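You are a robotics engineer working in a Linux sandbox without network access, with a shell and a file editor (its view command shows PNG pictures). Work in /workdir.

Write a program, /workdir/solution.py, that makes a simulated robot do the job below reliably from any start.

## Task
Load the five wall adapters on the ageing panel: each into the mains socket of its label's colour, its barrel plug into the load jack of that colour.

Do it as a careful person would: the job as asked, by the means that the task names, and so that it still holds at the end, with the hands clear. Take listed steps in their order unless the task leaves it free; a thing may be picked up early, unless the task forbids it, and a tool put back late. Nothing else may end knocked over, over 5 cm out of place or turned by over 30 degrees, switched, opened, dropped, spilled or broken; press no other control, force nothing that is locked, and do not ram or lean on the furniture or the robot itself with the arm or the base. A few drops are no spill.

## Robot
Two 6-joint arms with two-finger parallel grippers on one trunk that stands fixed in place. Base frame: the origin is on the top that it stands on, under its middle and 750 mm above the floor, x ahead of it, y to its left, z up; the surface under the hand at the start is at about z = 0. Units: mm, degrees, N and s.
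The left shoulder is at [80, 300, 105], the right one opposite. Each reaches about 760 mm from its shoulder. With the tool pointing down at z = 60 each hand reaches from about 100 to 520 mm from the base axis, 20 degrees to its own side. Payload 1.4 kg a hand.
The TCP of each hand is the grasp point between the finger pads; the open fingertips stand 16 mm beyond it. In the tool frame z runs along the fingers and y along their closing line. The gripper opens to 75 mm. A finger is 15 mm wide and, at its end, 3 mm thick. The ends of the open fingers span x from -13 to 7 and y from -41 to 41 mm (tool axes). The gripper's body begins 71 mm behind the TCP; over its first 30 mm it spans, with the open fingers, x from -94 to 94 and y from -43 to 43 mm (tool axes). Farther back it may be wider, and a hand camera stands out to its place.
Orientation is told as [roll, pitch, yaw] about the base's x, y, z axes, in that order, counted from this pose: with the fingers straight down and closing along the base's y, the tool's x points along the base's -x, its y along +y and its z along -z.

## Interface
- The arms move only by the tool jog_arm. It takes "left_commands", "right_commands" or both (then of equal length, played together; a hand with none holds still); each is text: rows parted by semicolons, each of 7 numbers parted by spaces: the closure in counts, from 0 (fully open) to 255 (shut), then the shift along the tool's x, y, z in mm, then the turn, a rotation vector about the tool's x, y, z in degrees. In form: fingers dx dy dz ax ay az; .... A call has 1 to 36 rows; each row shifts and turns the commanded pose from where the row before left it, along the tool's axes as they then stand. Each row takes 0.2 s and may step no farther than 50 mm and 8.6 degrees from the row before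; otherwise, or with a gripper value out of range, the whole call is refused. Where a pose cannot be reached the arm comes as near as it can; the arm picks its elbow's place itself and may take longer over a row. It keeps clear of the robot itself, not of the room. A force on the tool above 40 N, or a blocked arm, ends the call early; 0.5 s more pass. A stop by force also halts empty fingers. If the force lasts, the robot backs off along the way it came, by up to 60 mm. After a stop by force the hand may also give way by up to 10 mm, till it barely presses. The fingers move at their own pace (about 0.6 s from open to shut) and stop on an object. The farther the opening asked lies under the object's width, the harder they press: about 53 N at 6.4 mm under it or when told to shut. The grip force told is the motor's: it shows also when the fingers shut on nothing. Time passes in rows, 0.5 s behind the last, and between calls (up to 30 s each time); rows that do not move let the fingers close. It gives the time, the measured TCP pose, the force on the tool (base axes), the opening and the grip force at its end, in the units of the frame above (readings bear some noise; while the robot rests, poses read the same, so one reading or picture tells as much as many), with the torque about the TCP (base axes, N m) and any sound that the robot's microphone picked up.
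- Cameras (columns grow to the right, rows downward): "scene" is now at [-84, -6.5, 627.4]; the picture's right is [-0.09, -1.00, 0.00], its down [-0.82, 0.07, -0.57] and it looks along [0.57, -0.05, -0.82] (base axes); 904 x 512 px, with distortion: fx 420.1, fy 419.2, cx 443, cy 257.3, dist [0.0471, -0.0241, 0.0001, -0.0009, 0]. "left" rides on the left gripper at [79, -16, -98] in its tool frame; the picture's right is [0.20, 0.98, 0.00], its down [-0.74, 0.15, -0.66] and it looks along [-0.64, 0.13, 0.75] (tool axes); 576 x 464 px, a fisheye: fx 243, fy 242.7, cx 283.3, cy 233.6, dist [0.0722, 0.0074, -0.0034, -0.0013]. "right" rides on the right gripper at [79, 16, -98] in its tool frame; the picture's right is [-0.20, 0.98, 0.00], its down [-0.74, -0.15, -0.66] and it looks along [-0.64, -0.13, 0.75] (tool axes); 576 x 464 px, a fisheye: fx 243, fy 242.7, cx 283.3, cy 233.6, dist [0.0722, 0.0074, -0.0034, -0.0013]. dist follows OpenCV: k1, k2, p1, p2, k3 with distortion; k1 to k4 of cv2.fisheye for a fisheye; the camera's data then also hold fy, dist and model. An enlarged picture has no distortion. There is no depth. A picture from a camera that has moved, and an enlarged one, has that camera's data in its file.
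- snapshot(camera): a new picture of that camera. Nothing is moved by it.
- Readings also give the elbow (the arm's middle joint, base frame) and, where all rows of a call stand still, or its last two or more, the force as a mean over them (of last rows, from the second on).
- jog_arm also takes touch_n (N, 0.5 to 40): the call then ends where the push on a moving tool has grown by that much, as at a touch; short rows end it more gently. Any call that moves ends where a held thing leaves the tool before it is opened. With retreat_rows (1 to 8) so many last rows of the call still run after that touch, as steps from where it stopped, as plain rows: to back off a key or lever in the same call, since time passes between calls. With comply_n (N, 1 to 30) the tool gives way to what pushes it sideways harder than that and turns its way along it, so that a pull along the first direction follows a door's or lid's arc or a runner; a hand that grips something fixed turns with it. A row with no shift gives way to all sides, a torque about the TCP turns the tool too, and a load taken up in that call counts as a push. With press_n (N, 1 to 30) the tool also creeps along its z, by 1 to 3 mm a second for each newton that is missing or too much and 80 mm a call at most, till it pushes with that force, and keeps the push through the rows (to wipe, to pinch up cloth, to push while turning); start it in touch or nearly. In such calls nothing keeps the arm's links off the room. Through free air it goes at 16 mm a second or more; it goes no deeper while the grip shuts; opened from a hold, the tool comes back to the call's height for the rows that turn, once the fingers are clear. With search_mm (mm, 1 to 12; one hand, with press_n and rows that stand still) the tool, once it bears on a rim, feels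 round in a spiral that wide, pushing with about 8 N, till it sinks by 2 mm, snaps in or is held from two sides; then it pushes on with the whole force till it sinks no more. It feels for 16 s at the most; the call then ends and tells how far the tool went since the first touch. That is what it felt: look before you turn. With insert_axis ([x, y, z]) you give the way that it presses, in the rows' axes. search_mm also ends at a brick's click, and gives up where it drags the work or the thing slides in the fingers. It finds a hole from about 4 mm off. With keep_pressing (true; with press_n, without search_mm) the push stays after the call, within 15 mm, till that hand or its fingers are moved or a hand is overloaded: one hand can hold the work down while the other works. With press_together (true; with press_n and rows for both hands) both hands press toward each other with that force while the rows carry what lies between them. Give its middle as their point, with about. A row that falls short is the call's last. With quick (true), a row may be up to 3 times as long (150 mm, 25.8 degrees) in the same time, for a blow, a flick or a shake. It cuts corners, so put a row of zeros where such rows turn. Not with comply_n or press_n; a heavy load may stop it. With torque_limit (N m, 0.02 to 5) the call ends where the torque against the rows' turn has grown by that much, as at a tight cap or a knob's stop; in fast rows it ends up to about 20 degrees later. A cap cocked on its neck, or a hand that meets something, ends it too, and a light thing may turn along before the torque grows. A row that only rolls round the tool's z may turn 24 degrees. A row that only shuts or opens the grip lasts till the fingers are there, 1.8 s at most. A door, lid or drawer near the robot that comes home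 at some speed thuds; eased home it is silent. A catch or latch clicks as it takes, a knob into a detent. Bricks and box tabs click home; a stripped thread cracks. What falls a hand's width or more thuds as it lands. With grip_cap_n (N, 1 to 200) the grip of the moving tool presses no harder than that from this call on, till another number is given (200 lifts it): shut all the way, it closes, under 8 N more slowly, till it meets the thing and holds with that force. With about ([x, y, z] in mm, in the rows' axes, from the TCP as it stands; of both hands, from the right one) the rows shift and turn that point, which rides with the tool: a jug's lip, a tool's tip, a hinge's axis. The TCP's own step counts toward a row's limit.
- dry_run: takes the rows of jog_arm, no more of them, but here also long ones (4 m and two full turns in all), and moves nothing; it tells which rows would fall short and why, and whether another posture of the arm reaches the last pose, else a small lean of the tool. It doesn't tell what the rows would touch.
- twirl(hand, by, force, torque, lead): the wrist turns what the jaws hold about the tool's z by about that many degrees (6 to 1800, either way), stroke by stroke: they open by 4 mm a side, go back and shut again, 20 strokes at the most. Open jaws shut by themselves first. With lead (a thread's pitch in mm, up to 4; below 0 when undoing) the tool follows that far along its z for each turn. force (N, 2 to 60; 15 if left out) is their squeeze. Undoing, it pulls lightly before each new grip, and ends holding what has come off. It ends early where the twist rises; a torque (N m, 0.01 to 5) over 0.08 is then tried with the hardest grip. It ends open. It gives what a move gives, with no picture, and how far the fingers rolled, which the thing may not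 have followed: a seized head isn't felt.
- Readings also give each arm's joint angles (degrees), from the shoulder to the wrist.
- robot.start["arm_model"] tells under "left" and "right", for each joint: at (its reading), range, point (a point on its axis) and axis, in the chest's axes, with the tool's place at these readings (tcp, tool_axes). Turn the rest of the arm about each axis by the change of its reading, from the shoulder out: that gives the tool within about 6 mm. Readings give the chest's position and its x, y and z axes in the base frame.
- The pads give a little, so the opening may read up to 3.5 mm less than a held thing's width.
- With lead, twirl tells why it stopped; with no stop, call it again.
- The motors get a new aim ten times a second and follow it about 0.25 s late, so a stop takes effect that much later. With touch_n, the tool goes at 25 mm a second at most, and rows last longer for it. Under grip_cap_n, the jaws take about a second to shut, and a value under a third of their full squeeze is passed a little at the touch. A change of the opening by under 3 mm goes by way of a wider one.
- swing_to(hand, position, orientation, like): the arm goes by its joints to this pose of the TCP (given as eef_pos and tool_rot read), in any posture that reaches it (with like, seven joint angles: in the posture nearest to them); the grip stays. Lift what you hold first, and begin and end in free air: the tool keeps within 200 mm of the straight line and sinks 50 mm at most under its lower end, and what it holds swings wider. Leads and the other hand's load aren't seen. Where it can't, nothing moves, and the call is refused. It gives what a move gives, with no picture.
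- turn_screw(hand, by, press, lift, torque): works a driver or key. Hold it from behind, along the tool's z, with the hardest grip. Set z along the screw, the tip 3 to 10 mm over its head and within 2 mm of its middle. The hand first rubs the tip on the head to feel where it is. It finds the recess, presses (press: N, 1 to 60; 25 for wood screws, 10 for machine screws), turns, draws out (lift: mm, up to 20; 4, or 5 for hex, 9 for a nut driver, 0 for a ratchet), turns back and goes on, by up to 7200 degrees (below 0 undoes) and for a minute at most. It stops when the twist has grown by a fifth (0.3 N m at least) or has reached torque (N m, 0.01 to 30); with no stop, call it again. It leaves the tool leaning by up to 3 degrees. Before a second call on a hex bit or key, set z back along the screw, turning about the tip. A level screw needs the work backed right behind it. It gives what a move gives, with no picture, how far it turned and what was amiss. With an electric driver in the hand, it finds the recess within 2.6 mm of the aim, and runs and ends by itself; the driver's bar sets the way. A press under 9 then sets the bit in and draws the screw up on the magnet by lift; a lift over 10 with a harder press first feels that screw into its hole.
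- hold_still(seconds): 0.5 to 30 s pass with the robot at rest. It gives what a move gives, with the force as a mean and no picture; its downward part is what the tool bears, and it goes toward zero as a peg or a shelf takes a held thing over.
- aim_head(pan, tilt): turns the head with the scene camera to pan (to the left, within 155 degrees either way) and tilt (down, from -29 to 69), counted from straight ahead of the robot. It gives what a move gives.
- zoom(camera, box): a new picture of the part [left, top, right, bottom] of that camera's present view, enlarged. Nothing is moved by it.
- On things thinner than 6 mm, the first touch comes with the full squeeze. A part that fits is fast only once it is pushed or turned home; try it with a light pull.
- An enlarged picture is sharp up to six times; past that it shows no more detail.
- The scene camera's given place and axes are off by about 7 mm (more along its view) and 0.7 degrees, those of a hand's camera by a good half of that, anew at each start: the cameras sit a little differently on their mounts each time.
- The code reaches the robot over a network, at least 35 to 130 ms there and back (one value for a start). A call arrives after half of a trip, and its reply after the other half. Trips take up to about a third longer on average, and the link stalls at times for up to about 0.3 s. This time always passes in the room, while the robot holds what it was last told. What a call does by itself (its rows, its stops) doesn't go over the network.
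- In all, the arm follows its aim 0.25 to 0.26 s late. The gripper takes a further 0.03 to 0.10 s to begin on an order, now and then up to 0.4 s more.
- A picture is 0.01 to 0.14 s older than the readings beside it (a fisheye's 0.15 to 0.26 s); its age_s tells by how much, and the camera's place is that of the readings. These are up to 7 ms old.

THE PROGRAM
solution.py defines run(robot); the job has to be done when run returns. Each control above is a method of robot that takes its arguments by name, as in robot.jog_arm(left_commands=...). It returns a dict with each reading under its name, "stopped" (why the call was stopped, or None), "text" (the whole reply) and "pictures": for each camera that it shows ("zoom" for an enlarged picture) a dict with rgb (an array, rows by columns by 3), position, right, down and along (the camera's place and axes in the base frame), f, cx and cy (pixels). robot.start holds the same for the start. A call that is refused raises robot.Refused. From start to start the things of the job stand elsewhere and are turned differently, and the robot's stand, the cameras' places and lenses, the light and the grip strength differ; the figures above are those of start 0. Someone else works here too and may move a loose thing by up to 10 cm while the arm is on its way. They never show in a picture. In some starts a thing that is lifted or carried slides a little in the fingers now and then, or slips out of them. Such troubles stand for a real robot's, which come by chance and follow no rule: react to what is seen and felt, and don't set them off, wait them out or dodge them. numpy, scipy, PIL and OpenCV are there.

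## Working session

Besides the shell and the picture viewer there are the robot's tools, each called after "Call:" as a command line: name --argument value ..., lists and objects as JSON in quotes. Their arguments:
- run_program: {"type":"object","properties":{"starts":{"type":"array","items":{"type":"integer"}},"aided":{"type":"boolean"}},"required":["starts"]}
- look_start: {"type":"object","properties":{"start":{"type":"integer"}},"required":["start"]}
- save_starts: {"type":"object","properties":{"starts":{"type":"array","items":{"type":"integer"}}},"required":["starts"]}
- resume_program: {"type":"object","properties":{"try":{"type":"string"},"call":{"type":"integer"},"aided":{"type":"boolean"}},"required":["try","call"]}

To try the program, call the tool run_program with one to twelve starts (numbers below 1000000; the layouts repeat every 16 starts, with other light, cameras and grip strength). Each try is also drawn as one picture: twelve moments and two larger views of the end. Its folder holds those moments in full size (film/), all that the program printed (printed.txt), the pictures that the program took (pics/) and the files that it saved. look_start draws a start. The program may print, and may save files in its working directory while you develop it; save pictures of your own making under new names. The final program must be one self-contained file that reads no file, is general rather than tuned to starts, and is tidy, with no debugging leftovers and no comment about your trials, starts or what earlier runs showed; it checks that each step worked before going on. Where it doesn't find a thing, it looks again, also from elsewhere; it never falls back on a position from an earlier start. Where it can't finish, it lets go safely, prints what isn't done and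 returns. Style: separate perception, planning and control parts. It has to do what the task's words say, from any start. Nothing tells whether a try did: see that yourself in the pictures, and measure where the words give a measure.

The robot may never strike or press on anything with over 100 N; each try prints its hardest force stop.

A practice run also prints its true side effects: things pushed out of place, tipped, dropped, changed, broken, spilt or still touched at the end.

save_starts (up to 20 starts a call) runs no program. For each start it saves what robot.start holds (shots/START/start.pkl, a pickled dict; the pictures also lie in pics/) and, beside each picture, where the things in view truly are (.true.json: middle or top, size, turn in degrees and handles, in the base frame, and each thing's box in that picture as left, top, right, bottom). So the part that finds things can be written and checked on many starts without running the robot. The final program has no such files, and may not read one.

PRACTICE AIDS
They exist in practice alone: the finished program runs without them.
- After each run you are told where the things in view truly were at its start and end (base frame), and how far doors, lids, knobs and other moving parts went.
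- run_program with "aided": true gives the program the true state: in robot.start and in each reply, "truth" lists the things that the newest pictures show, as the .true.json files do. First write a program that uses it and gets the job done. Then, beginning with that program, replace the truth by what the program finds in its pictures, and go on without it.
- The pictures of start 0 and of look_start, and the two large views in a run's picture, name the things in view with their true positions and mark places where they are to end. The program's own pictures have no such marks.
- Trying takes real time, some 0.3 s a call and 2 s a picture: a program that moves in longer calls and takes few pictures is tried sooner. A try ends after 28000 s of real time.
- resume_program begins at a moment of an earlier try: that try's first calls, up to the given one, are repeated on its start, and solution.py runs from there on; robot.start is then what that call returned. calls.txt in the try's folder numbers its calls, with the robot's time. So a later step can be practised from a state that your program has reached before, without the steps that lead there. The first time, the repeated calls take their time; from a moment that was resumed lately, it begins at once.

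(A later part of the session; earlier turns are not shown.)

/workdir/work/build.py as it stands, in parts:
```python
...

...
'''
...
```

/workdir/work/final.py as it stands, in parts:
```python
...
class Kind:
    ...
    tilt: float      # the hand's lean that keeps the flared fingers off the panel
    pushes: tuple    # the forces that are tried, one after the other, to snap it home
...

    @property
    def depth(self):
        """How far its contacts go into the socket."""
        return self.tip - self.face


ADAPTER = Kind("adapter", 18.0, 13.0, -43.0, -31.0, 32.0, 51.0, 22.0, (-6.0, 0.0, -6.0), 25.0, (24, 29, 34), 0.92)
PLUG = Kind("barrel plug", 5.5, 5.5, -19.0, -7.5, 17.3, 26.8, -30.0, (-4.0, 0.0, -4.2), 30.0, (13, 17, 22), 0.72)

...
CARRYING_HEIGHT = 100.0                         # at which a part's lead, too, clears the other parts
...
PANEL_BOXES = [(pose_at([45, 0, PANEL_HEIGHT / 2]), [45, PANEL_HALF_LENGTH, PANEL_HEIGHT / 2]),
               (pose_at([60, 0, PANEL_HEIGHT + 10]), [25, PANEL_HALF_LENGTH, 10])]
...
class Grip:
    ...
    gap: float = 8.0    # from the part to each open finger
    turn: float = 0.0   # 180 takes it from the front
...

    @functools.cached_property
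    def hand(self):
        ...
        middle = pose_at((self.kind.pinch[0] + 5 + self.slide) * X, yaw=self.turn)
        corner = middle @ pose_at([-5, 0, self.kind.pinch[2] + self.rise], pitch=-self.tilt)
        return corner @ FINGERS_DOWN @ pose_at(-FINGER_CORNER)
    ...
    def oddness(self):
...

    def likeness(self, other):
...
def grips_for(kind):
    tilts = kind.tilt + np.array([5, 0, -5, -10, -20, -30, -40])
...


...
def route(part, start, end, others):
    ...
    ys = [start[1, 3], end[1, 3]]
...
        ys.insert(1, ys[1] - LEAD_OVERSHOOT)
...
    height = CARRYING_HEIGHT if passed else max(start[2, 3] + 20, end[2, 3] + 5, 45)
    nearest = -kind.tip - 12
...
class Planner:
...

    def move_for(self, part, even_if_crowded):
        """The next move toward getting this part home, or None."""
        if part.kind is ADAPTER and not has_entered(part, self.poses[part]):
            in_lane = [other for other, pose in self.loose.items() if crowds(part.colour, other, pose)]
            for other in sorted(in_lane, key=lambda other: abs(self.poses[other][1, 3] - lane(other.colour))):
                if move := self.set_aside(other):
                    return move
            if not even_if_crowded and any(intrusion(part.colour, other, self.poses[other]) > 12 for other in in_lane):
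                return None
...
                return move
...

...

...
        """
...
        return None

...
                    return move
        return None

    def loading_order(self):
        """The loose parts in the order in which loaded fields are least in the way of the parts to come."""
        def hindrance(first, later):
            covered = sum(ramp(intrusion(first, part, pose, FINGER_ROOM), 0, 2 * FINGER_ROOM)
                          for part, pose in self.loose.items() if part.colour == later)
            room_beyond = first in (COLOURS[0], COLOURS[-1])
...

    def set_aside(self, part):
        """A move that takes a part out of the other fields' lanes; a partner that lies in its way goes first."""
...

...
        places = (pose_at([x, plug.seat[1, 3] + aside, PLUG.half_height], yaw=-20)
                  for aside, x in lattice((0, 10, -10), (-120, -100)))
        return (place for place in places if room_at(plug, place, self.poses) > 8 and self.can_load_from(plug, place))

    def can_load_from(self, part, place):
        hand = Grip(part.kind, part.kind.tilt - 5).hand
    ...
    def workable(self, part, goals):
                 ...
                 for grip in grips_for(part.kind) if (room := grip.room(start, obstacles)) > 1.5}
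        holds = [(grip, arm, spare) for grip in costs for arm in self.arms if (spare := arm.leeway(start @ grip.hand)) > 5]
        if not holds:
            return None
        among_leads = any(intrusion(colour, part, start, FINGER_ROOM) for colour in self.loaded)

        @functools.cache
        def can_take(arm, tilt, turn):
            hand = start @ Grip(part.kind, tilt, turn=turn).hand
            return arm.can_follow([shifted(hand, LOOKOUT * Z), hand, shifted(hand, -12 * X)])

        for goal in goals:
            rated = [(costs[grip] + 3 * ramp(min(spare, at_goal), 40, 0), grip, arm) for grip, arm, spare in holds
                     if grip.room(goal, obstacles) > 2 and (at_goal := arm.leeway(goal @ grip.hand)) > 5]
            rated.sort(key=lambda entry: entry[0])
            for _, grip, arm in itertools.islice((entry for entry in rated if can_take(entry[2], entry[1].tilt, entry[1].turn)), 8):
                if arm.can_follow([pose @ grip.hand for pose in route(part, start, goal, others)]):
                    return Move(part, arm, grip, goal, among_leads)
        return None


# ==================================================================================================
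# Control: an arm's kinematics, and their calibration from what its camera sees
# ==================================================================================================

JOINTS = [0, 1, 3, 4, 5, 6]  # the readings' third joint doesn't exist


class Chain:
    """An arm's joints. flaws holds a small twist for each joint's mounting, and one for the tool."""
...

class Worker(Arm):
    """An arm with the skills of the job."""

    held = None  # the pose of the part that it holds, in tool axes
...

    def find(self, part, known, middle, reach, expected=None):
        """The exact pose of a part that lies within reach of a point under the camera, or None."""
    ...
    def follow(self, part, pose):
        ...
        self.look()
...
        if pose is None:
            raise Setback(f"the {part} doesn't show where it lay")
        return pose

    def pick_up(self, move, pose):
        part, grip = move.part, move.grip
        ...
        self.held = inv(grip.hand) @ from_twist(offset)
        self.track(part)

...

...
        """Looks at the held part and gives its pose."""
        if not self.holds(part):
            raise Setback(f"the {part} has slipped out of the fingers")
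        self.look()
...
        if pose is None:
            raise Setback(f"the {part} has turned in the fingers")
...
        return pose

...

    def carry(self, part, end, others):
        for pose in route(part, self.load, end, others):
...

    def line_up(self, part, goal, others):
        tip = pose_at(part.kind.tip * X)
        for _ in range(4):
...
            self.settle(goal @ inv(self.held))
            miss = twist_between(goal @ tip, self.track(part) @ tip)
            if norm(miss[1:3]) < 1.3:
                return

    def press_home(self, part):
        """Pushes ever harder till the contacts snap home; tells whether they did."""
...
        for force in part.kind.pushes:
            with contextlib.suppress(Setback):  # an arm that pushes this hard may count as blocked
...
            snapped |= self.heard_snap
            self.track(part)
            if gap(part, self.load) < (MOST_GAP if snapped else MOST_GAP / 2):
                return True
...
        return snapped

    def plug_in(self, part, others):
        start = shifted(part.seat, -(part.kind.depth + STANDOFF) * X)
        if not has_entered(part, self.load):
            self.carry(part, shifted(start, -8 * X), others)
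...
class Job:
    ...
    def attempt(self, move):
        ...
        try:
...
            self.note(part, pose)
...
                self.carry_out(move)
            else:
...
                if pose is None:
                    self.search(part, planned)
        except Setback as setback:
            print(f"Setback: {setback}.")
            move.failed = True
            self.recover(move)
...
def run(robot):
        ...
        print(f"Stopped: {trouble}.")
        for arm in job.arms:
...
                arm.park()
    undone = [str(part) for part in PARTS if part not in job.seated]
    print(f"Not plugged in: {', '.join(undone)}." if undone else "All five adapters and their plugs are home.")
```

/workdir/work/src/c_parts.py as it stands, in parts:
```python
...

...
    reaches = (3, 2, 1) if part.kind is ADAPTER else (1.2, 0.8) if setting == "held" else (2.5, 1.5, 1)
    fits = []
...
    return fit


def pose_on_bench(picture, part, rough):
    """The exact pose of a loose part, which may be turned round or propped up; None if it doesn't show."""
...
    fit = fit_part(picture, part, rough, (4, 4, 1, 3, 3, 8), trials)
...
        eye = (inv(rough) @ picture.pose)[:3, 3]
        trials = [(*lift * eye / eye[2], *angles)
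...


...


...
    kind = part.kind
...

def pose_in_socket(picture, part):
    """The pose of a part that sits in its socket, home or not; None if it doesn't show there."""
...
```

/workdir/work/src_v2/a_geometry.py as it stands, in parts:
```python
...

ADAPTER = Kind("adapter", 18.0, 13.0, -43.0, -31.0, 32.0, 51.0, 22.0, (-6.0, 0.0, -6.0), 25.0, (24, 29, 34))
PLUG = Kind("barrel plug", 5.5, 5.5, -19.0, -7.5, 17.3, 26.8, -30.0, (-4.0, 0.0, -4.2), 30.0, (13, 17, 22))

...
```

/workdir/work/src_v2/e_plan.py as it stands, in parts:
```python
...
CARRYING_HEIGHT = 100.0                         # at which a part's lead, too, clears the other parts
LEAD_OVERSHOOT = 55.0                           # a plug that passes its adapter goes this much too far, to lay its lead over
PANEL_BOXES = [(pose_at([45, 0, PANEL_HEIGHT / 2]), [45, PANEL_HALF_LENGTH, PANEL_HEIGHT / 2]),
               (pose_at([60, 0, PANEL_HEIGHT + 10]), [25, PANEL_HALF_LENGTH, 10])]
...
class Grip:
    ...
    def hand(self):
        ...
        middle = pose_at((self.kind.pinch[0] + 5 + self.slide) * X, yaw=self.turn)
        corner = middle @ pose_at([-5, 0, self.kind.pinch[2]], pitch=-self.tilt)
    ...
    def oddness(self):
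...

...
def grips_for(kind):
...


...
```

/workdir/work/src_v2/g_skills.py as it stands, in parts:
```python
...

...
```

```bash
cd /workdir/work && grep -c "pose_on_bench" src/c_parts.py src/g_skills.py && python3 - <<'E'
from ed import *
# ---- kinds
sub('a_','''    pushes: tuple    # the forces that are tried, one after the other, to snap it home
''','''    pushes: tuple    # the forces that are tried, one after the other, to snap it home
    good_fit: float  # the share of its outline that lies on a picture's edges when nothing is amiss
''')
sub('a_','25.0, (24, 29, 34))','25.0, (24, 29, 34), 0.92)')
sub('a_','30.0, (13, 17, 22))','30.0, (13, 17, 22), 0.72)')
# ---- perception
sub('c_','''GOOD_SHARE = 0.7  # of an outline's points that lie on edges when nothing is amiss


''','')
between('c_','def fit_part(','def pose_in_socket(','''def fit_part(picture, part, guess, spread, trials=((0,) * 6,), setting="lying"):
    """The best fit of the part's outline, begun from the guess as shifted and turned by each trial."""
    reaches = (3, 2, 1) if part.kind is ADAPTER else (1.2, 0.8) if setting == "held" else (2.5, 1.5, 1)
    fits = []
    for trial in trials:
        start = guess @ pose_at(trial[:3], *trial[3:])
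        outline = part_outline(part, (inv(start) @ picture.pose)[:3, 3], setting)
        fits.append(fit_outline([picture], outline, start, spread, reaches))
    fit = max(fits, key=lambda fit: fit.share - 0.004 * min(norm(twist_between(guess, fit.pose)), 20))
    trace("@", "measure", part.colour, part.kind.name, guess, fit.pose, spread, {"setting": setting})
    trace("measure", setting, len(fits), round(fit.share, 2), fit.pose[:3, 3], angles_of(fit.pose), twist_between(guess, fit.pose))
    return fit


def pose_on_bench(picture, part, rough):
    """The exact pose of a loose part, which may be turned round or propped up; None if it doesn't show."""
    slides, headings = ((0, -7, 7), (0,)) if part.kind is ADAPTER else ((0,), (0, 180))
    trials = lattice(slides, [0], [0], [0], [0], np.add.outer(headings, (0, -14, 14)).ravel())
    fit = fit_part(picture, part, rough, (4, 4, 1, 3, 3, 8), trials)
    if fit.share < part.kind.good_fit:
        eye = (inv(rough) @ picture.pose)[:3, 3]
        trials = [(*lift * eye / eye[2], *angles)
                  for lift, *angles in lattice((0, 12), (0, -28, 28), (0, -16, 16), headings)]
        propped = fit_part(picture, part, rough, (4, 4, 3, 10, 8, 10), trials)
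        fit = propped if propped.share > fit.share + 0.1 else fit
    return fit.pose if fit.share > 0.6 * part.kind.good_fit else None


def pose_near(picture, part, guess):
    """The pose of a loose part that was last measured at the guess; None if it doesn't show there."""
    spread = (1, 2, 1, 2, 2, 3)
    fit = fit_part(picture, part, guess, spread)
    if fit.share < part.kind.good_fit:
        fit = fit_part(picture, part, guess, spread, lattice((0, -5, 5), (0, -3, 3), [0], [0], [0], (0, -10, 10)))
    return fit.pose if fit.share > 0.4 * part.kind.good_fit else None


def pose_in_fingers(picture, part, guess):
    """The pose of a held part, which may have slid from the guess; None if it doesn't show."""
    kind = part.kind
    spread = (1, 1, 1, 1, 2, 1) if kind is ADAPTER else (0.3, 0.1, 0.5, 0.1, 0.2, 0.1)
    fit = fit_part(picture, part, guess, spread, setting="held")
    mirrors_field = kind is PLUG and has_entered(part, shifted(guess, 2 * X))  # which drowns its ring
    if fit.share >= kind.good_fit or mirrors_field:
        return fit.pose
    slides = lattice((0, -6, 6), [0], -np.linspace(0, 1.4, 6) * kind.half_height, [0], (0, -12, 12), [0])
    slid = fit_part(picture, part, guess, (2, spread[1], 2, spread[3], 6, spread[5]), slides, "held")
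    fit = slid if slid.share > fit.share + 1 - kind.good_fit else fit
    return fit.pose if fit.share > (0.55 if kind is ADAPTER else 0.3) else None


''')
# ---- skills
between('g_','NUDGES =','\n\nclass Worker','')
between('g_','    def measure(','    def find(','')
between('g_','        guess, spread = self.hand @ from_hand','    def pick_up','''        guess = self.hand @ from_hand
        pose = pose_near(self.close_up(body_corners(part.kind, guess, 8)), part, guess)
        if pose is None:
            raise Setback(f"the {part} doesn't show where it lay")
        return pose

''')
between('g_','    def track(','    def carry(','''    def track(self, part):
        """Looks at the held part and gives its pose."""
        if not self.holds(part):
            raise Setback(f"the {part} has slipped out of the fingers")
        self.look()
        corners = raised(body_corners(part.kind, self.load, 8), (0, -part.kind.half_height / 2))
        pose = pose_in_fingers(self.close_up(corners), part, self.load)
        if pose is None:
            raise Setback(f"the {part} has turned in the fingers")
        self.held = inv(self.hand) @ pose
        return pose

    def check_grip(self, part, others):
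        """Makes sure that the fingers still hold enough of the part, and can take it all the way home."""
        overlap = part.kind.half_height - carry_points(inv(self.held), FINGER_CORNER)[2]
        at_home = carry_points(part.seat @ inv(self.held), hand_points(2 * part.kind.half_width))
        if overlap < 0.55 * part.kind.half_height or Obstacles(others).clearance(at_home) < 0.5:
            raise Setback(f"the {part} has slid too far in the fingers")

''')
between('g_','    def line_up(','    def plug_in(','''    def line_up(self, part, goal, others):
        tip = pose_at(part.kind.tip * X)
        for _ in range(4):
            self.check_grip(part, others)
            self.settle(goal @ inv(self.held))
            miss = twist_between(goal @ tip, self.track(part) @ tip)
            trace("tip", miss)
            if norm(miss[1:3]) < 1.3:
                return

    def press_home(self, part):
        """Pushes ever harder till the contacts snap home; tells whether they did."""
        snapped, hand = False, shifted(self.hand, gap(part, self.load) * X)
        for force in part.kind.pushes:
            with contextlib.suppress(Setback):  # an arm that pushes this hard may count as blocked
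                self.thrust(hand, force * X)
            snapped |= self.heard_snap
            self.track(part)
            trace("GAP", round(gap(part, self.load), 2), force, snapped, twist_between(part.seat, self.load))
            if gap(part, self.load) < (MOST_GAP if snapped else MOST_GAP / 2):
                return True
            hand = part.seat @ inv(self.held)  # which straightens a part that has jammed askew
        return snapped

''')
sub('g_','self.track(part, may_slide=False)','self.track(part)')
# ---- planning
sub('e_','''LEAD_OVERSHOOT = 55.0                           # a plug that passes its adapter goes this much too far, to lay its lead over
''','''LEAD_OVERSHOOT = 55.0                           # a part goes this much too far to draw its lead into line
''')
sub('e_','''    turn: float = 0.0   # 180 takes it from the front
''','''    turn: float = 0.0   # 180 takes it from the front
    rise: float = 0.0   # above the usual place
''')
sub('e_','self.kind.pinch[2]], pitch','self.kind.pinch[2] + self.rise], pitch')
sub('e_','''        return abs(self.tilt - self.kind.tilt) / 10 + abs(self.slide) / 10 + (8 - self.gap) / 3 + self.turn / 90
''','''        return (abs(self.tilt - self.kind.tilt) / 10 + abs(self.slide) / 10 + (8 - self.gap) / 3
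                + self.turn / 90 + self.rise / 3)
''')
sub('e_','''    return [Grip(kind, *choice) for choice in lattice(tilts, (0, -12, 10) if kind is ADAPTER else (0, -3), (8, 4), (0, 180))]
''','''    slides, rises = ((0, -12, 10, 22), (0, 7)) if kind is ADAPTER else ((0, -3, 8), (0,))
    return [Grip(kind, *choice) for choice in lattice(tilts, slides, (8, 4), (0, 180), rises)]
''')
between('e_','    if kind is PLUG and part.partner in others and ys[0]','    height = CARRYING','''    passes_adapter = kind is PLUG and part.partner in others and ys[0] > others[part.partner][1, 3] > ys[1]
    if passes_adapter or (kind is ADAPTER and ys[0] > ys[1] + SOCKET_PITCH):
        ys.insert(1, ys[1] - LEAD_OVERSHOOT)
    passed = any(abs(pose[1, 3] - np.clip(pose[1, 3], min(ys), max(ys))) < (30 if pose[2, 3] > 30 else 10)
                 for pose in others.values())
''')
sub('e_','end[2, 3] + 5, 35)','end[2, 3] + 5, 45)')
between('e_','    def move_for(','    def set_aside(','''    def move_for(self, part, even_if_crowded):
        """The next move toward getting this part home, or None."""
        if part.kind is ADAPTER and not has_entered(part, self.poses[part]):
            in_lane = [other for other, pose in self.loose.items() if crowds(part.colour, other, pose)]
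            for other in sorted(in_lane, key=lambda other: abs(self.poses[other][1, 3] - lane(other.colour))):
                if move := self.set_aside(other):
                    return move
            if not even_if_crowded and any(intrusion(part.colour, other, self.poses[other]) > 12 for other in in_lane):
                return None
            if part.partner in self.loose and (move := self.prepare(part.partner)):
                return move
        return (self.workable(part, [part.seat]) or self.shift(part, self.resting_places(part, {}))
                or self.make_room(part))

    def prepare(self, plug):
        """The move that a plug needs before its adapter is loaded, or None.

        An adapter that is carried past its plug twists the lead, and one loaded over it shuts it in.
        """
        pose, loaded = self.poses[plug], {plug.partner: plug.partner.seat}
        if pose[1, 3] > plug.partner.seat[1, 3] or Grip(PLUG, PLUG.tilt).room(level(pose), Obstacles(loaded)) < 3:
            return self.shift(plug, itertools.chain(self.places_before_jack(plug), self.resting_places(plug, loaded)))
        return None

    def make_room(self, part):
        """A move that takes away a loose part which leaves the fingers no room at this one, or None."""
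        grip, pose = Grip(part.kind, part.kind.tilt), level(self.poses[part])
        for other, other_pose in without(self.loose, part).items():
            if grip.room(pose, Obstacles({other: other_pose})) < min(2, grip.room(pose, Obstacles({}))):
                away = (place for place in self.resting_places(other, {}) if grip.room(pose, Obstacles({other: place})) > 8)
                if move := self.shift(other, away):
                    return move
        return None

    def loading_order(self):
        """The loose parts in the order in which loaded fields are least in the way of the parts to come."""
        def hindrance(first, later):
            covered = sum(ramp(intrusion(first, part, pose, FINGER_ROOM), 0, 2 * FINGER_ROOM)
                          for part, pose in self.loose.items() if part.colour == later)
            room_beyond = first in (COLOURS[0], COLOURS[-1])
            return covered * (1 if room_beyond else 5) + 10 * is_spread(later) * (not is_spread(first))

        def is_spread(colour):
            ys = [pose[1, 3] for part, pose in self.loose.items() if part.colour == colour]
            return np.ptp(ys) > 1.5 * SOCKET_PITCH

        waiting = [colour for colour in COLOURS if Part(colour, ADAPTER) in self.loose]
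        costs = {pair: hindrance(*pair) for pair in itertools.permutations(waiting, 2)}
        order = min(itertools.permutations(waiting),
                    key=lambda colours: sum(costs[pair] for pair in itertools.combinations(colours, 2)))
        begun = [colour for colour in COLOURS if colour not in waiting]
        parts = [Part(colour, kind) for colour in (*begun, *order) for kind in (ADAPTER, PLUG)]
        due = [part for part in parts if part in self.loose and (part.kind is ADAPTER or part.partner in self.seated)]
        return sorted(due, key=lambda part: len(self.failures(part)) >= MOST_FAILURES / 2)

''')
between('e_','    def places_ahead(','    def can_load_from(','''    def places_before_jack(self, plug):
        places = (pose_at([x, plug.seat[1, 3] + aside, PLUG.half_height], yaw=-20)
                  for aside, x in lattice((0, 10, -10), (-120, -100)))
        return (place for place in places if room_at(plug, place, self.poses) > 8 and self.can_load_from(plug, place))

''')
# ---- job
between('h_','        try:\n            pose = arm.approach','        except Setback as setback','''        try:
            pose, looked_before = arm.approach(move, planned, without(self.poses, part)), part in self.seen_close
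            self.note(part, pose)
            if pose is not None and move.suits(planned, pose, without(self.poses, part)):
                self.carry_out(move)
            else:
                trace("NOTE elsewhere", None if pose is None else (pose[:3, 3], angles_of(pose)))
                move.failed = looked_before or pose is None
                if pose is None:
                    self.search(part, planned)
''')
sub('h_','''        for arm in job.arms:
            arm.let_go(FULL_OPENING)
''','''        for arm in job.arms:
            with contextlib.suppress(robot.Refused):
                arm.let_go(min(arm.width + 16, FULL_OPENING))
                arm.park()
''')
E
python3 build.py && python3 -m py_compile final.py && (python3 t_plan.py 0 2 4 6 8 & python3 t_plan.py 10 12 13 14 15; wait)
```

```text
src/c_parts.py:1
src/g_skills.py:1
0 -42 10 Yl>-135,360 yl>-135,300 Rl rl yl>-120,84 Yl yl* br>-135,-380 Br>-135,-320 wr>-120,-258 Wr wr* Gr gr Br br* 91s
10 -52 10 Yl>-135,360 yl>-135,300 Rl rl yl>-120,84 Yl yl* br>-135,-380 Br>-135,-320 wr>-120,-258 Wr wr* Gr gr Br br* 92s
2 -3 10 Yl>-135,360 yl>-135,300 Rl rl br>-135,-380 Br>-135,-320 wr>-120,-258 Wr wr* yl>-120,84 Yl yl* Gr gl(35,0,8) Br br* 76s
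12 -39 10 Yl>-135,360 yl>-135,300 Rl rl yl>-120,84 Yl yl* br>-135,-380 Br>-135,-320 wr>-120,-258 Wr wr* Gr gr* Br br* 78s
13 42 10 Yl>-135,360 yl>-135,300 Rl rl yl>-120,84 Yl yl* br>-135,-380 Br>-135,-320 wr>-120,-258 Wr wr* Gl gl Br br* 88s
4 -49 10 Yl>-135,360 yl>-135,300 Rl rl br>-135,-380 Br>-135,-320 wr>-120,-258 Wr wr* yl>-120,84 Yl yl* Gr gr Br br* 99s
14 28 10 yl>-135,310 Rl rl yl>-120,84 Yl yl* br>-135,-380 Br>-135,-320 wr>-120,-258 Wr wr* Gl gl Br br* 77s
6 -54 10 yl>-135,300 Rl rl yl>-120,84 Yl yl* br>-135,-380 Br>-135,-320 wr>-120,-258 Wr wr* Gr gr Br br* 71s
15 -47 10 Yl>-135,360 yl>-135,300 Rl rl br>-135,-380 Br>-135,-320 wr>-120,-258 Wr wr* yl>-120,84 Yl yl* Gr gr Br br* 65s
8 -50 10 Yl>-135,360 yl>-135,300 Rl rl br>-135,-380 Br>-135,-320 wr>-120,-258 Wr wr* yl>-120,84 Yl yl* Gr gr Br br* 68s
```

```bash
cd /workdir/work && python3 - <<'E'
from ed import *
sub('e_','''            covered = sum(ramp(intrusion(first, part, pose, FINGER_ROOM), 0, 2 * FINGER_ROOM)
''','''            covered = sum(ramp(intrusion(first, part, pose, 4 * FINGER_ROOM), 0, 5 * FINGER_ROOM) ** 4
''')
between('e_','        holds = [(grip, arm, spare)',None,'''        among_leads = any(intrusion(colour, part, start, FINGER_ROOM) for colour in self.loaded)

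        def leeways(pose, stances):
            """The joints' leeway at this pose, for those pairs of an arm and a plain grip that reach it."""
            return {(arm, plain): spare for arm, plain in stances if (spare := arm.leeway(pose @ plain.hand)) > 5}

        @functools.cache
        def can_take(arm, plain):
            hand = start @ plain.hand
            return arm.can_follow([shifted(hand, LOOKOUT * Z), hand, shifted(hand, -12 * X)])

        at_start = leeways(start, {(arm, grip.plain) for arm in self.arms for grip in costs})
        for goal in goals if at_start else ():
            at_goal = leeways(goal, at_start)
            rated = {(arm, grip): cost + 3 * ramp(min(at_start[arm, grip.plain], at_goal[arm, grip.plain]), 40, 0)
                     for grip, cost in costs.items() for arm in self.arms if (arm, grip.plain) in at_goal}
            choices = ((arm, grip) for arm, grip in sorted(rated, key=rated.get)
                       if grip.room(goal, obstacles) > 2 and can_take(arm, grip.plain))
            for arm, grip in itertools.islice(choices, 8):
                if arm.can_follow([pose @ grip.hand for pose in route(part, start, goal, others)]):
                    return Move(part, arm, grip, goal, among_leads)
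        return None


''')
sub('e_','''    @property
    def opening(self):''','''    @property
    def plain(self):
        """The usual grip with the hand turned as in this one."""
        return Grip(self.kind, self.tilt, turn=self.turn)

    @property
    def opening(self):''')
E
python3 build.py && python3 -m py_compile final.py && (python3 t_plan.py 0 6 & python3 t_plan.py 13 14; wait)
```

```text
0 -42 10 Yl>-135,360 yl>-135,300 br>-135,-380 Br>-135,-320 Rl rl wr>-120,-258 Wr wr* yl>-120,84 Yl yl* Gr gr Br br* 13s
13 42 10 Yl>-135,360 yl>-135,300 Rl rl br>-135,-380 Br>-135,-320 wr>-120,-258 Wr wr* yl>-120,84 Yl yl* Gl gl Br br* 14s
6 -54 10 br>-135,-380 Br>-135,-320 yl>-135,300 Rl rl wr>-120,-258 Wr wr* yl>-120,84 Yl yl* Gr gr Br br* 14s
14 28 10 br>-135,-380 Br>-135,-320 yl>-135,310 Rl rl wr>-120,-258 Wr wr* yl>-120,84 Yl yl* Gl gl Br br* 16s
```

Call:
run_program --starts '[0,1,10,11,12,13,14,15]' --aided true

```text
start 0: the program ran to its end; ended at 796 s after 722 calls; force stops 0; side effects: none; picture: runs/015_start0/film.png
truly, at the start (base frame, mm): red-label adapter lead middle [250.0, 28.0, 4.0]; red-label wall adapter middle [335.0, 80.0, 13.0], turned -78.0 degrees; red-ring barrel plug middle [357.0, 25.0, 6.0], turned -78.0 degrees; yellow-label adapter lead middle [209.0, 183.0, 4.0]; yellow-label wall adapter middle [295.0, 235.0, 13.0], turned -79.0 degrees; yellow-ring barrel plug middle [316.0, 180.0, 6.0], turned -79.0 degrees; green-label adapter lead middle [185.0, -170.0, 4.0]; green-label wall adapter middle [282.0, -148.0, 13.0], turned -97.0 degrees; green-ring barrel plug middle [285.0, -207.0, 6.0], turned -97.0 degrees; blue-label adapter lead middle [228.0, -363.0, 4.0]; blue-label wall adapter middle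 [303.0, -297.0, 13.0], turned -68.0 degrees; blue-ring barrel plug middle [334.0, -347.0, 6.0], turned -68.0 degrees; white-label adapter lead middle [265.0, -93.0, 3.0]; white-label wall adapter middle [350.0, -51.0, 13.0], turned -75.0 degrees; white-ring barrel plug middle [375.0, -104.0, 6.0], turned -75.0 degrees; green terminal block middle [339.0, 443.0, 19.0], turned 0.0 degrees
truly, at the end (base frame, mm): red-label adapter lead middle [309.0, 169.0, 21.0]; red-label wall adapter middle [397.0, 200.0, 42.0], turned -90.0 degrees; red-ring barrel plug middle [412.0, 148.0, 42.0], turned -90.0 degrees; yellow-label adapter lead middle [308.0, 57.0, 21.0]; yellow-label wall adapter middle [397.0, 86.0, 42.0], turned -90.0 degrees; yellow-ring barrel plug middle [412.0, 34.0, 42.0], turned -90.0 degrees; green-label adapter lead middle [309.0, -59.0, 21.0]; green-label wall adapter middle [397.0, -28.0, 42.0], turned -90.0 degrees; green-ring barrel plug middle [412.0, -80.0, 42.0], turned -90.0 degrees; blue-label adapter lead middle [309.0, -178.0, 20.0]; blue-label wall adapter middle [397.0, -142.0, 42.0], turned -90.0 degrees; blue-ring barrel plug middle [412.0, -194.0, 42.0], turned -90.0 degrees; white-label adapter lead middle [309.0, -280.0, 21.0]; white-label wall adapter middle [398.0, -256.0, 42.0], turned -90.0 degrees; white-ring barrel plug middle [412.0, -308.0, 42.0], turned -90.0 degrees; green terminal block middle [339.0, 443.0, 19.0], turned 0.0 degrees
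Setback: the fingers don't get round the blue barrel plug.
All five adapters and their plugs are home.
real 1576s cpu 69s calls 723

start 1: the program ran to its end; ended at 770 s after 729 calls; force stops 0; side effects: none; picture: runs/015_start1/film.png
truly, at the start (base frame, mm): red-label adapter lead middle [214.0, 111.0, 4.0]; red-label wall adapter middle [300.0, 163.0, 13.0], turned -78.0 degrees; red-ring barrel plug middle [321.0, 108.0, 6.0], turned -78.0 degrees; yellow-label adapter lead middle [211.0, 307.0, 4.0]; yellow-label wall adapter middle [307.0, 275.0, 13.0], turned -128.0 degrees; yellow-ring barrel plug middle [279.0, 223.0, 6.0], turned -128.0 degrees; green-label adapter lead middle [227.0, -128.0, 4.0]; green-label wall adapter middle [324.0, -106.0, 13.0], turned -97.0 degrees; green-ring barrel plug middle [328.0, -164.0, 6.0], turned -97.0 degrees; blue-label adapter lead middle [264.0, -337.0, 4.0]; blue-label wall adapter middle [329.0, -261.0, 13.0], turned -61.0 degrees; blue-ring barrel plug middle [367.0, -307.0, 6.0], turned -61.0 degrees; white-label adapter lead middle [233.0, -8.0, 4.0]; white-label wall adapter middle [323.0, 35.0, 13.0], turned -84.0 degrees; white-ring barrel plug middle [339.0, -21.0, 6.0], turned -84.0 degrees; green terminal block middle [339.0, 493.0, 19.0], turned 0.0 degrees
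truly, at the end (base frame, mm): red-label adapter lead middle [309.0, 219.0, 21.0]; red-label wall adapter middle [397.0, 250.0, 42.0], turned -90.0 degrees; red-ring barrel plug middle [412.0, 198.0, 42.0], turned -90.0 degrees; yellow-label adapter lead middle [308.0, 109.0, 21.0]; yellow-label wall adapter middle [397.0, 136.0, 42.0], turned -90.0 degrees; yellow-ring barrel plug middle [412.0, 84.0, 42.0], turned -90.0 degrees; green-label adapter lead middle [309.0, -9.0, 21.0]; green-label wall adapter middle [397.0, 22.0, 42.0], turned -89.0 degrees; green-ring barrel plug middle [412.0, -30.0, 42.0], turned -90.0 degrees; blue-label adapter lead middle [310.0, -130.0, 20.0]; blue-label wall adapter middle [397.0, -92.0, 42.0], turned -90.0 degrees; blue-ring barrel plug middle [412.0, -144.0, 42.0], turned -90.0 degrees; white-label adapter lead middle [309.0, -237.0, 21.0]; white-label wall adapter middle [397.0, -206.0, 42.0], turned -90.0 degrees; white-ring barrel plug middle [412.0, -258.0, 42.0], turned -90.0 degrees; green terminal block middle [339.0, 493.0, 19.0], turned 0.0 degrees
All five adapters and their plugs are home.
real 1549s cpu 67s calls 730

start 10: the program ran to its end; ended at 726 s after 690 calls; force stops 0; side effects: none; picture: runs/015_start10/film.png
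truly, at the start (base frame, mm): red-label adapter lead middle [175.0, 69.0, 4.0]; red-label wall adapter middle [272.0, 93.0, 13.0], turned -96.0 degrees; red-ring barrel plug middle [276.0, 35.0, 6.0], turned -96.0 degrees; yellow-label adapter lead middle [230.0, 167.0, 3.0]; yellow-label wall adapter middle [313.0, 208.0, 13.0], turned -73.0 degrees; yellow-ring barrel plug middle [340.0, 156.0, 6.0], turned -73.0 degrees; green-label adapter lead middle [208.0, -193.0, 4.0]; green-label wall adapter middle [298.0, -149.0, 13.0], turned -84.0 degrees; green-ring barrel plug middle [314.0, -205.0, 6.0], turned -84.0 degrees; blue-label adapter lead middle [198.0, -312.0, 4.0]; blue-label wall adapter middle [297.0, -301.0, 13.0], turned -103.0 degrees; blue-ring barrel plug middle [294.0, -359.0, 6.0], turned -103.0 degrees; white-label adapter lead middle [247.0, -70.0, 4.0]; white-label wall adapter middle [339.0, -31.0, 13.0], turned -86.0 degrees; white-ring barrel plug middle [353.0, -88.0, 6.0], turned -86.0 degrees; green terminal block middle [339.0, 443.0, 19.0], turned 0.0 degrees
truly, at the end (base frame, mm): red-label adapter lead middle [309.0, 169.0, 21.0]; red-label wall adapter middle [397.0, 200.0, 42.0], turned -90.0 degrees; red-ring barrel plug middle [412.0, 148.0, 42.0], turned -90.0 degrees; yellow-label adapter lead middle [308.0, 54.0, 21.0]; yellow-label wall adapter middle [398.0, 86.0, 42.0], turned -90.0 degrees; yellow-ring barrel plug middle [412.0, 34.0, 42.0], turned -90.0 degrees; green-label adapter lead middle [309.0, -58.0, 21.0]; green-label wall adapter middle [397.0, -28.0, 42.0], turned -90.0 degrees; green-ring barrel plug middle [412.0, -80.0, 42.0], turned -90.0 degrees; blue-label adapter lead middle [309.0, -178.0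, 20.0]; blue-label wall adapter middle [397.0, -142.0, 42.0], turned -90.0 degrees; blue-ring barrel plug middle [412.0, -194.0, 42.0], turned -90.0 degrees; white-label adapter lead middle [308.0, -290.0, 20.0]; white-label wall adapter middle [397.0, -256.0, 42.0], turned -90.0 degrees; white-ring barrel plug middle [412.0, -308.0, 42.0], turned -90.0 degrees; green terminal block middle [339.0, 443.0, 19.0], turned 0.0 degrees
All five adapters and their plugs are home.
real 1495s cpu 66s calls 691

start 11: the program ran to its end; ended at 804 s after 746 calls; force stops 0; side effects: none; picture: runs/015_start11/film.png
truly, at the start (base frame, mm): red-label adapter lead middle [201.0, 189.0, 4.0]; red-label wall adapter middle [301.0, 196.0, 13.0], turned -106.0 degrees; red-ring barrel plug middle [295.0, 137.0, 6.0], turned -106.0 degrees; yellow-label adapter lead middle [234.0, 238.0, 4.0]; yellow-label wall adapter middle [298.0, 316.0, 13.0], turned -59.0 degrees; yellow-ring barrel plug middle [336.0, 272.0, 6.0], turned -59.0 degrees; green-label adapter lead middle [232.0, -137.0, 4.0]; green-label wall adapter middle [300.0, -63.0, 13.0], turned -63.0 degrees; green-ring barrel plug middle [336.0, -110.0, 6.0], turned -63.0 degrees; blue-label adapter lead middle [246.0, -190.0, 4.0]; blue-label wall adapter middle [346.0, -186.0, 13.0], turned -107.0 degrees; blue-ring barrel plug middle [339.0, -245.0, 6.0], turned -107.0 degrees; white-label adapter lead middle [238.0, 55.0, 4.0]; white-label wall adapter middle [335.0, 79.0, 13.0], turned -96.0 degrees; white-ring barrel plug middle [340.0, 20.0, 6.0], turned -96.0 degrees; burn-in chart middle [629.0, 241.0, 94.0], turned -94.0 degrees
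truly, at the end (base frame, mm): red-label adapter lead middle [338.0, 232.0, 34.0]; red-label wall adapter middle [397.0, 300.0, 42.0], turned -90.0 degrees; red-ring barrel plug middle [412.0, 248.0, 42.0], turned -90.0 degrees; yellow-label adapter lead middle [330.0, 192.0, 33.0]; yellow-label wall adapter middle [397.0, 186.0, 42.0], turned -90.0 degrees; yellow-ring barrel plug middle [412.0, 134.0, 42.0], turned -9.0 degrees; green-label adapter lead middle [323.0, 10.0, 20.0]; green-label wall adapter middle [397.0, 72.0, 42.0], turned -90.0 degrees; green-ring barrel plug middle [412.0, 20.0, 42.0], turned -90.0 degrees; blue-label adapter lead middle [336.0, -54.0, 21.0]; blue-label wall adapter middle [397.0, -42.0, 42.0], turned -90.0 degrees; blue-ring barrel plug middle [412.0, -94.0, 42.0], turned -90.0 degrees; white-label adapter lead middle [328.0, -139.0, 30.0]; white-label wall adapter middle [397.0, -156.0, 42.0], turned -90.0 degrees; white-ring barrel plug middle [412.0, -207.0, 42.0], turned -92.0 degrees; green terminal block middle [339.0, 543.0, 19.0], turned 0.0 degrees
Setback: the fingers don't get round the blue barrel plug.
All five adapters and their plugs are home.
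real 1740s cpu 71s calls 747

start 12: the program ran to its end; ended at 757 s after 725 calls; force stops 0; side effects: none; picture: runs/015_start12/film.png
truly, at the start (base frame, mm): red-label adapter lead middle [198.0, 34.0, 4.0]; red-label wall adapter middle [281.0, 91.0, 13.0], turned -76.0 degrees; red-ring barrel plug middle [305.0, 37.0, 6.0], turned -76.0 degrees; yellow-label adapter lead middle [255.0, 237.0, 4.0]; yellow-label wall adapter middle [352.0, 260.0, 13.0], turned -97.0 degrees; yellow-ring barrel plug middle [356.0, 201.0, 6.0], turned -97.0 degrees; green-label adapter lead middle [205.0, -197.0, 4.0]; green-label wall adapter middle [302.0, -170.0, 13.0], turned -94.0 degrees; green-ring barrel plug middle [308.0, -228.0, 6.0], turned -94.0 degrees; blue-label adapter lead middle [244.0, -314.0, 4.0]; blue-label wall adapter middle [344.0, -314.0, 13.0], turned -110.0 degrees; blue-ring barrel plug middle [334.0, -372.0, 6.0], turned -110.0 degrees; white-label adapter lead middle [245.0, -115.0, 4.0]; white-label wall adapter middle [322.0, -51.0, 13.0], turned -70.0 degrees; white-ring barrel plug middle [351.0, -102.0, 6.0], turned -70.0 degrees; green terminal block middle [339.0, 443.0, 19.0], turned 0.0 degrees
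truly, at the end (base frame, mm): red-label adapter lead middle [309.0, 169.0, 21.0]; red-label wall adapter middle [398.0, 200.0, 42.0], turned -90.0 degrees; red-ring barrel plug middle [412.0, 148.0, 42.0], turned -90.0 degrees; yellow-label adapter lead middle [308.0, 59.0, 21.0]; yellow-label wall adapter middle [397.0, 86.0, 42.0], turned -90.0 degrees; yellow-ring barrel plug middle [412.0, 34.0, 42.0], turned -90.0 degrees; green-label adapter lead middle [309.0, -58.0, 21.0]; green-label wall adapter middle [397.0, -28.0, 42.0], turned -90.0 degrees; green-ring barrel plug middle [412.0, -80.0, 42.0], turned -90.0 degrees; blue-label adapter lead middle [309.0, -178.0, 20.0]; blue-label wall adapter middle [397.0, -142.0, 42.0], turned -90.0 degrees; blue-ring barrel plug middle [412.0, -194.0, 42.0], turned -90.0 degrees; white-label adapter lead middle [309.0, -286.0, 20.0]; white-label wall adapter middle [397.0, -256.0, 42.0], turned -90.0 degrees; white-ring barrel plug middle [412.0, -308.0, 42.0], turned -90.0 degrees; green terminal block middle [339.0, 443.0, 19.0], turned 0.0 degrees
All five adapters and their plugs are home.
real 1582s cpu 67s calls 726

start 13: the program ran to its end; ended at 794 s after 752 calls; force stops 0; side effects: none; picture: runs/015_start13/film.png
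truly, at the start (base frame, mm): red-label adapter lead middle [255.0, 150.0, 4.0]; red-label wall adapter middle [346.0, 191.0, 13.0], turned -85.0 degrees; red-ring barrel plug middle [361.0, 134.0, 6.0], turned -85.0 degrees; yellow-label adapter lead middle [162.0, 316.0, 4.0]; yellow-label wall adapter middle [259.0, 339.0, 13.0], turned -96.0 degrees; yellow-ring barrel plug middle [263.0, 281.0, 6.0], turned -96.0 degrees; green-label adapter lead middle [242.0, -83.0, 4.0]; green-label wall adapter middle [340.0, -65.0, 13.0], turned -99.0 degrees; green-ring barrel plug middle [341.0, -124.0, 6.0], turned -99.0 degrees; blue-label adapter lead middle [257.0, -210.0, 4.0]; blue-label wall adapter middle [357.0, -201.0, 13.0], turned -105.0 degrees; blue-ring barrel plug middle [352.0, -260.0, 6.0], turned -105.0 degrees; white-label adapter lead middle [259.0, 23.0, 4.0]; white-label wall adapter middle [355.0, 51.0, 13.0], turned -94.0 degrees; white-ring barrel plug middle [362.0, -7.0, 6.0], turned -94.0 degrees; burn-in chart middle [624.0, 211.0, 94.0], turned -83.0 degrees
truly, at the end (base frame, mm): red-label adapter lead middle [309.0, 269.0, 21.0]; red-label wall adapter middle [397.0, 300.0, 42.0], turned -90.0 degrees; red-ring barrel plug middle [412.0, 248.0, 42.0], turned -90.0 degrees; yellow-label adapter lead middle [308.0, 154.0, 21.0]; yellow-label wall adapter middle [397.0, 186.0, 42.0], turned -90.0 degrees; yellow-ring barrel plug middle [412.0, 134.0, 42.0], turned -90.0 degrees; green-label adapter lead middle [309.0, 41.0, 21.0]; green-label wall adapter middle [397.0, 72.0, 42.0], turned -90.0 degrees; green-ring barrel plug middle [412.0, 20.0, 42.0], turned -90.0 degrees; blue-label adapter lead middle [309.0, -77.0, 20.0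]; blue-label wall adapter middle [397.0, -42.0, 42.0], turned -90.0 degrees; blue-ring barrel plug middle [412.0, -94.0, 42.0], turned -90.0 degrees; white-label adapter lead middle [308.0, -189.0, 21.0]; white-label wall adapter middle [397.0, -156.0, 42.0], turned -90.0 degrees; white-ring barrel plug middle [412.0, -208.0, 42.0], turned -90.0 degrees; green terminal block middle [339.0, 543.0, 19.0], turned 0.0 degrees
Setback: the fingers don't get round the green barrel plug.
All five adapters and their plugs are home.
real 1595s cpu 71s calls 753

start 14: the program ran to its end; ended at 812 s after 718 calls; force stops 0; side effects: none; picture: runs/015_start14/film.png
truly, at the start (base frame, mm): red-label adapter lead middle [195.0, 126.0, 4.0]; red-label wall adapter middle [274.0, 187.0, 13.0], turned -72.0 degrees; red-ring barrel plug middle [302.0, 135.0, 6.0], turned -72.0 degrees; yellow-label adapter lead middle [256.0, 327.0, 4.0]; yellow-label wall adapter middle [334.0, 389.0, 13.0], turned -71.0 degrees; yellow-ring barrel plug middle [362.0, 337.0, 6.0], turned -71.0 degrees; green-label adapter lead middle [234.0, -105.0, 4.0]; green-label wall adapter middle [330.0, -80.0, 13.0], turned -94.0 degrees; green-ring barrel plug middle [336.0, -139.0, 6.0], turned -94.0 degrees; blue-label adapter lead middle [261.0, -255.0, 4.0]; blue-label wall adapter middle [354.0, -218.0, 13.0], turned -88.0 degrees; blue-ring barrel plug middle [366.0, -276.0, 6.0], turned -88.0 degrees; white-label adapter lead middle [225.0, -27.0, 4.0]; white-label wall adapter middle [298.0, 41.0, 13.0], turned -66.0 degrees; white-ring barrel plug middle [331.0, -8.0, 6.0], turned -66.0 degrees; burn-in chart middle [622.0, 224.0, 94.0], turned -93.0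 degrees
truly, at the end (base frame, mm): red-label adapter lead middle [309.0, 269.0, 21.0]; red-label wall adapter middle [397.0, 300.0, 42.0], turned -90.0 degrees; red-ring barrel plug middle [412.0, 248.0, 42.0], turned -90.0 degrees; yellow-label adapter lead middle [308.0, 159.0, 21.0]; yellow-label wall adapter middle [397.0, 186.0, 42.0], turned -90.0 degrees; yellow-ring barrel plug middle [412.0, 134.0, 42.0], turned -90.0 degrees; green-label adapter lead middle [309.0, 41.0, 20.0]; green-label wall adapter middle [397.0, 72.0, 42.0], turned -90.0 degrees; green-ring barrel plug middle [412.0, 20.0, 42.0], turned -89.0 degrees; blue-label adapter lead middle [309.0, -79.0, 20.0]; blue-label wall adapter middle [397.0, -42.0, 42.0], turned -90.0 degrees; blue-ring barrel plug middle [412.0, -94.0, 42.0], turned -90.0 degrees; white-label adapter lead middle [309.0, -191.0, 19.0]; white-label wall adapter middle [397.0, -156.0, 41.0], turned -90.0 degrees; white-ring barrel plug middle [412.0, -208.0, 42.0], turned -90.0 degrees; copper rod coil middle [275.0, 545.0, 23.0], turned -90.0 degrees
All five adapters and their plugs are home.
real 1605s cpu 71s calls 719

start 15: the program ran to its end; ended at 778 s after 744 calls; force stops 0; side effects: none; picture: runs/015_start15/film.png
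truly, at the start (base frame, mm): red-label adapter lead middle [227.0, 54.0, 4.0]; red-label wall adapter middle [311.0, 108.0, 13.0], turned -77.0 degrees; red-ring barrel plug middle [334.0, 54.0, 6.0], turned -77.0 degrees; yellow-label adapter lead middle [214.0, 189.0, 4.0]; yellow-label wall adapter middle [307.0, 226.0, 13.0], turned -88.0 degrees; yellow-ring barrel plug middle [320.0, 169.0, 6.0], turned -88.0 degrees; green-label adapter lead middle [195.0, -176.0, 4.0]; green-label wall adapter middle [286.0, -133.0, 13.0], turned -85.0 degrees; green-ring barrel plug middle [302.0, -190.0, 6.0], turned -85.0 degrees; blue-label adapter lead middle [267.0, -399.0, 4.0]; blue-label wall adapter middle [345.0, -337.0, 13.0], turned -71.0 degrees; blue-ring barrel plug middle [374.0, -388.0, 6.0], turned -71.0 degrees; white-label adapter lead middle [233.0, -18.0, 4.0]; white-label wall adapter middle [332.0, 2.0, 13.0], turned -98.0 degrees; white-ring barrel plug middle [334.0, -56.0, 6.0], turned -98.0 degrees; green terminal block middle [339.0, 443.0, 19.0], turned 0.0 degrees
truly, at the end (base frame, mm): red-label adapter lead middle [309.0, 169.0, 21.0]; red-label wall adapter middle [397.0, 200.0, 42.0], turned -90.0 degrees; red-ring barrel plug middle [412.0, 148.0, 42.0], turned -90.0 degrees; yellow-label adapter lead middle [308.0, 58.0, 21.0]; yellow-label wall adapter middle [397.0, 86.0, 42.0], turned -90.0 degrees; yellow-ring barrel plug middle [412.0, 34.0, 42.0], turned -90.0 degrees; green-label adapter lead middle [309.0, -58.0, 21.0]; green-label wall adapter middle [397.0, -28.0, 42.0], turned -90.0 degrees; green-ring barrel plug middle [412.0, -80.0, 42.0], turned -90.0 degrees; blue-label adapter lead middle [309.0, -178.0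, 20.0]; blue-label wall adapter middle [397.0, -142.0, 42.0], turned -90.0 degrees; blue-ring barrel plug middle [412.0, -194.0, 42.0], turned -90.0 degrees; white-label adapter lead middle [308.0, -286.0, 21.0]; white-label wall adapter middle [397.0, -256.0, 42.0], turned -90.0 degrees; white-ring barrel plug middle [412.0, -308.0, 42.0], turned -90.0 degrees; green terminal block middle [339.0, 443.0, 19.0], turned 0.0 degrees
Setback: the fingers don't get round the red barrel plug.
All five adapters and their plugs are home.
real 1576s cpu 74s calls 745
```

```bash
cd /workdir/work; N=8 ./sm.sh 015_start{0,1,10,11,12,13,14,15}; for s in 0 13; do grep -B42 "PRINT.*get round" ../runs/015_start$s/trace.txt | grep "miss\|measure" | tail -9 | cut -c1-125; done; python3 - <<'E'
import sys; sys.argv=['x']
from tops import *
a,b=tops('015_start11',None,.7); k=[0,2,4,6,7,9,10,12,len(a)-1]
mont.mont([a[i] for i in k],'b.png',3,None,[b[i][-10:] for i in k])
E
```

```text
== 015_start0
[194] blue plug right [-98 -294] 32 -> [-135 -380] 0 grip 30 0 8 0 False
[214]  fingers don't get round the blue plug.
== 015_start1
== 015_start10
== 015_start11
[659] blue plug left [-159 -232] -112 -> [-17 -144] 0 grip 35 8 8 0 True
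[687]  fingers don't get round the blue plug.
== 015_start12
== 015_start13
[576] green plug left [-88 -169] -46 -> [-17 -30] 0 grip 30 0 8 0 True
[601]  fingers don't get round the green plug.
== 015_start14
== 015_start15
[145] red plug left [-94 106] -24 -> [-17 198] 0 grip 30 0 8 0 False
[168]  fingers don't get round the red plug.
[202] miss [0.14 -0.35 0.24 0.08 0.38 0.33]
[205] measure lying 1 0.78 [-91.63 -297.29 5.27] [-2.56 -0.06 20.89] [2.65 -0.64 -1.45 -3.41 -0.62 -0.85]
[205] miss [-2.87 0.62 1.29 0.18 0.17 0.75]
[208] measure lying 1 0.75 [-90.98 -297.08 5.12] [-1.04 -0.07 21.27] [0.31 -0.35 0.07 1.49 -0.03 0.42]
[208] miss [-2.47 0.59 1.41 0.18 0.33 -0.63]
[211] measure lying 1 0.75 [-89.97 -296.72 4.67] [-1.48 -0.34 21.07] [1.34 -0.07 -0.51 -0.39 -0.22 -0.15]
[211] miss [-2.46 0.42 1.93 0.01 0.2 0.17]
[214] measure lying 1 0.74 [-91.42 -297.33 4.36] [-0.45 -0.58 21.26] [-0.93 0.25 0.42 1.28 0.12 0.33]
[214] miss [-1.33 0.09 1.47 -0.12 0.02 -0.62]
[592] measure lying 1 0.74 [-83.4 -167.57 5.27] [0.58 -0.12 -40.84] [0.82 1.15 -0.42 0.61 -0.25 -0.03]
[592] miss [-1.45 -2.38 1.66 -0.44 0.66 -0.09]
[595] measure lying 1 0.73 [-81.28 -169.23 5.55] [2.48 0.21 -39.95] [2.9 -0.07 -0.66 2.51 -0.36 0.8 ]
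[595] miss [-3.29 0.12 1.64 -0.51 0.99 -0.89]
[598] measure lying 1 0.75 [-81.47 -169.12 6.87] [-0.99 0.83 -40.35] [-0.53 -0.18 0.06 -2.92 0.02 -0.53]
[598] miss [2.23 -0.27 1.58 -0.73 0.08 0.68]
[601] measure lying 1 0.67 [-79.69 -170.35 7.01] [0.34 0.99 -39.7 ] [2.4 0.68 -0.87 1.72 -0.32 0.62]
[601] measure lying 27 0.73 [-81.7 -169.08 7.97] [-1.79 1.23 -40.37] [0.03 0.33 0.03 -0.39 -0.07 -0.05]
[601] miss [2.01 0.28 1.69 -0.36 0.19 0.11]
```

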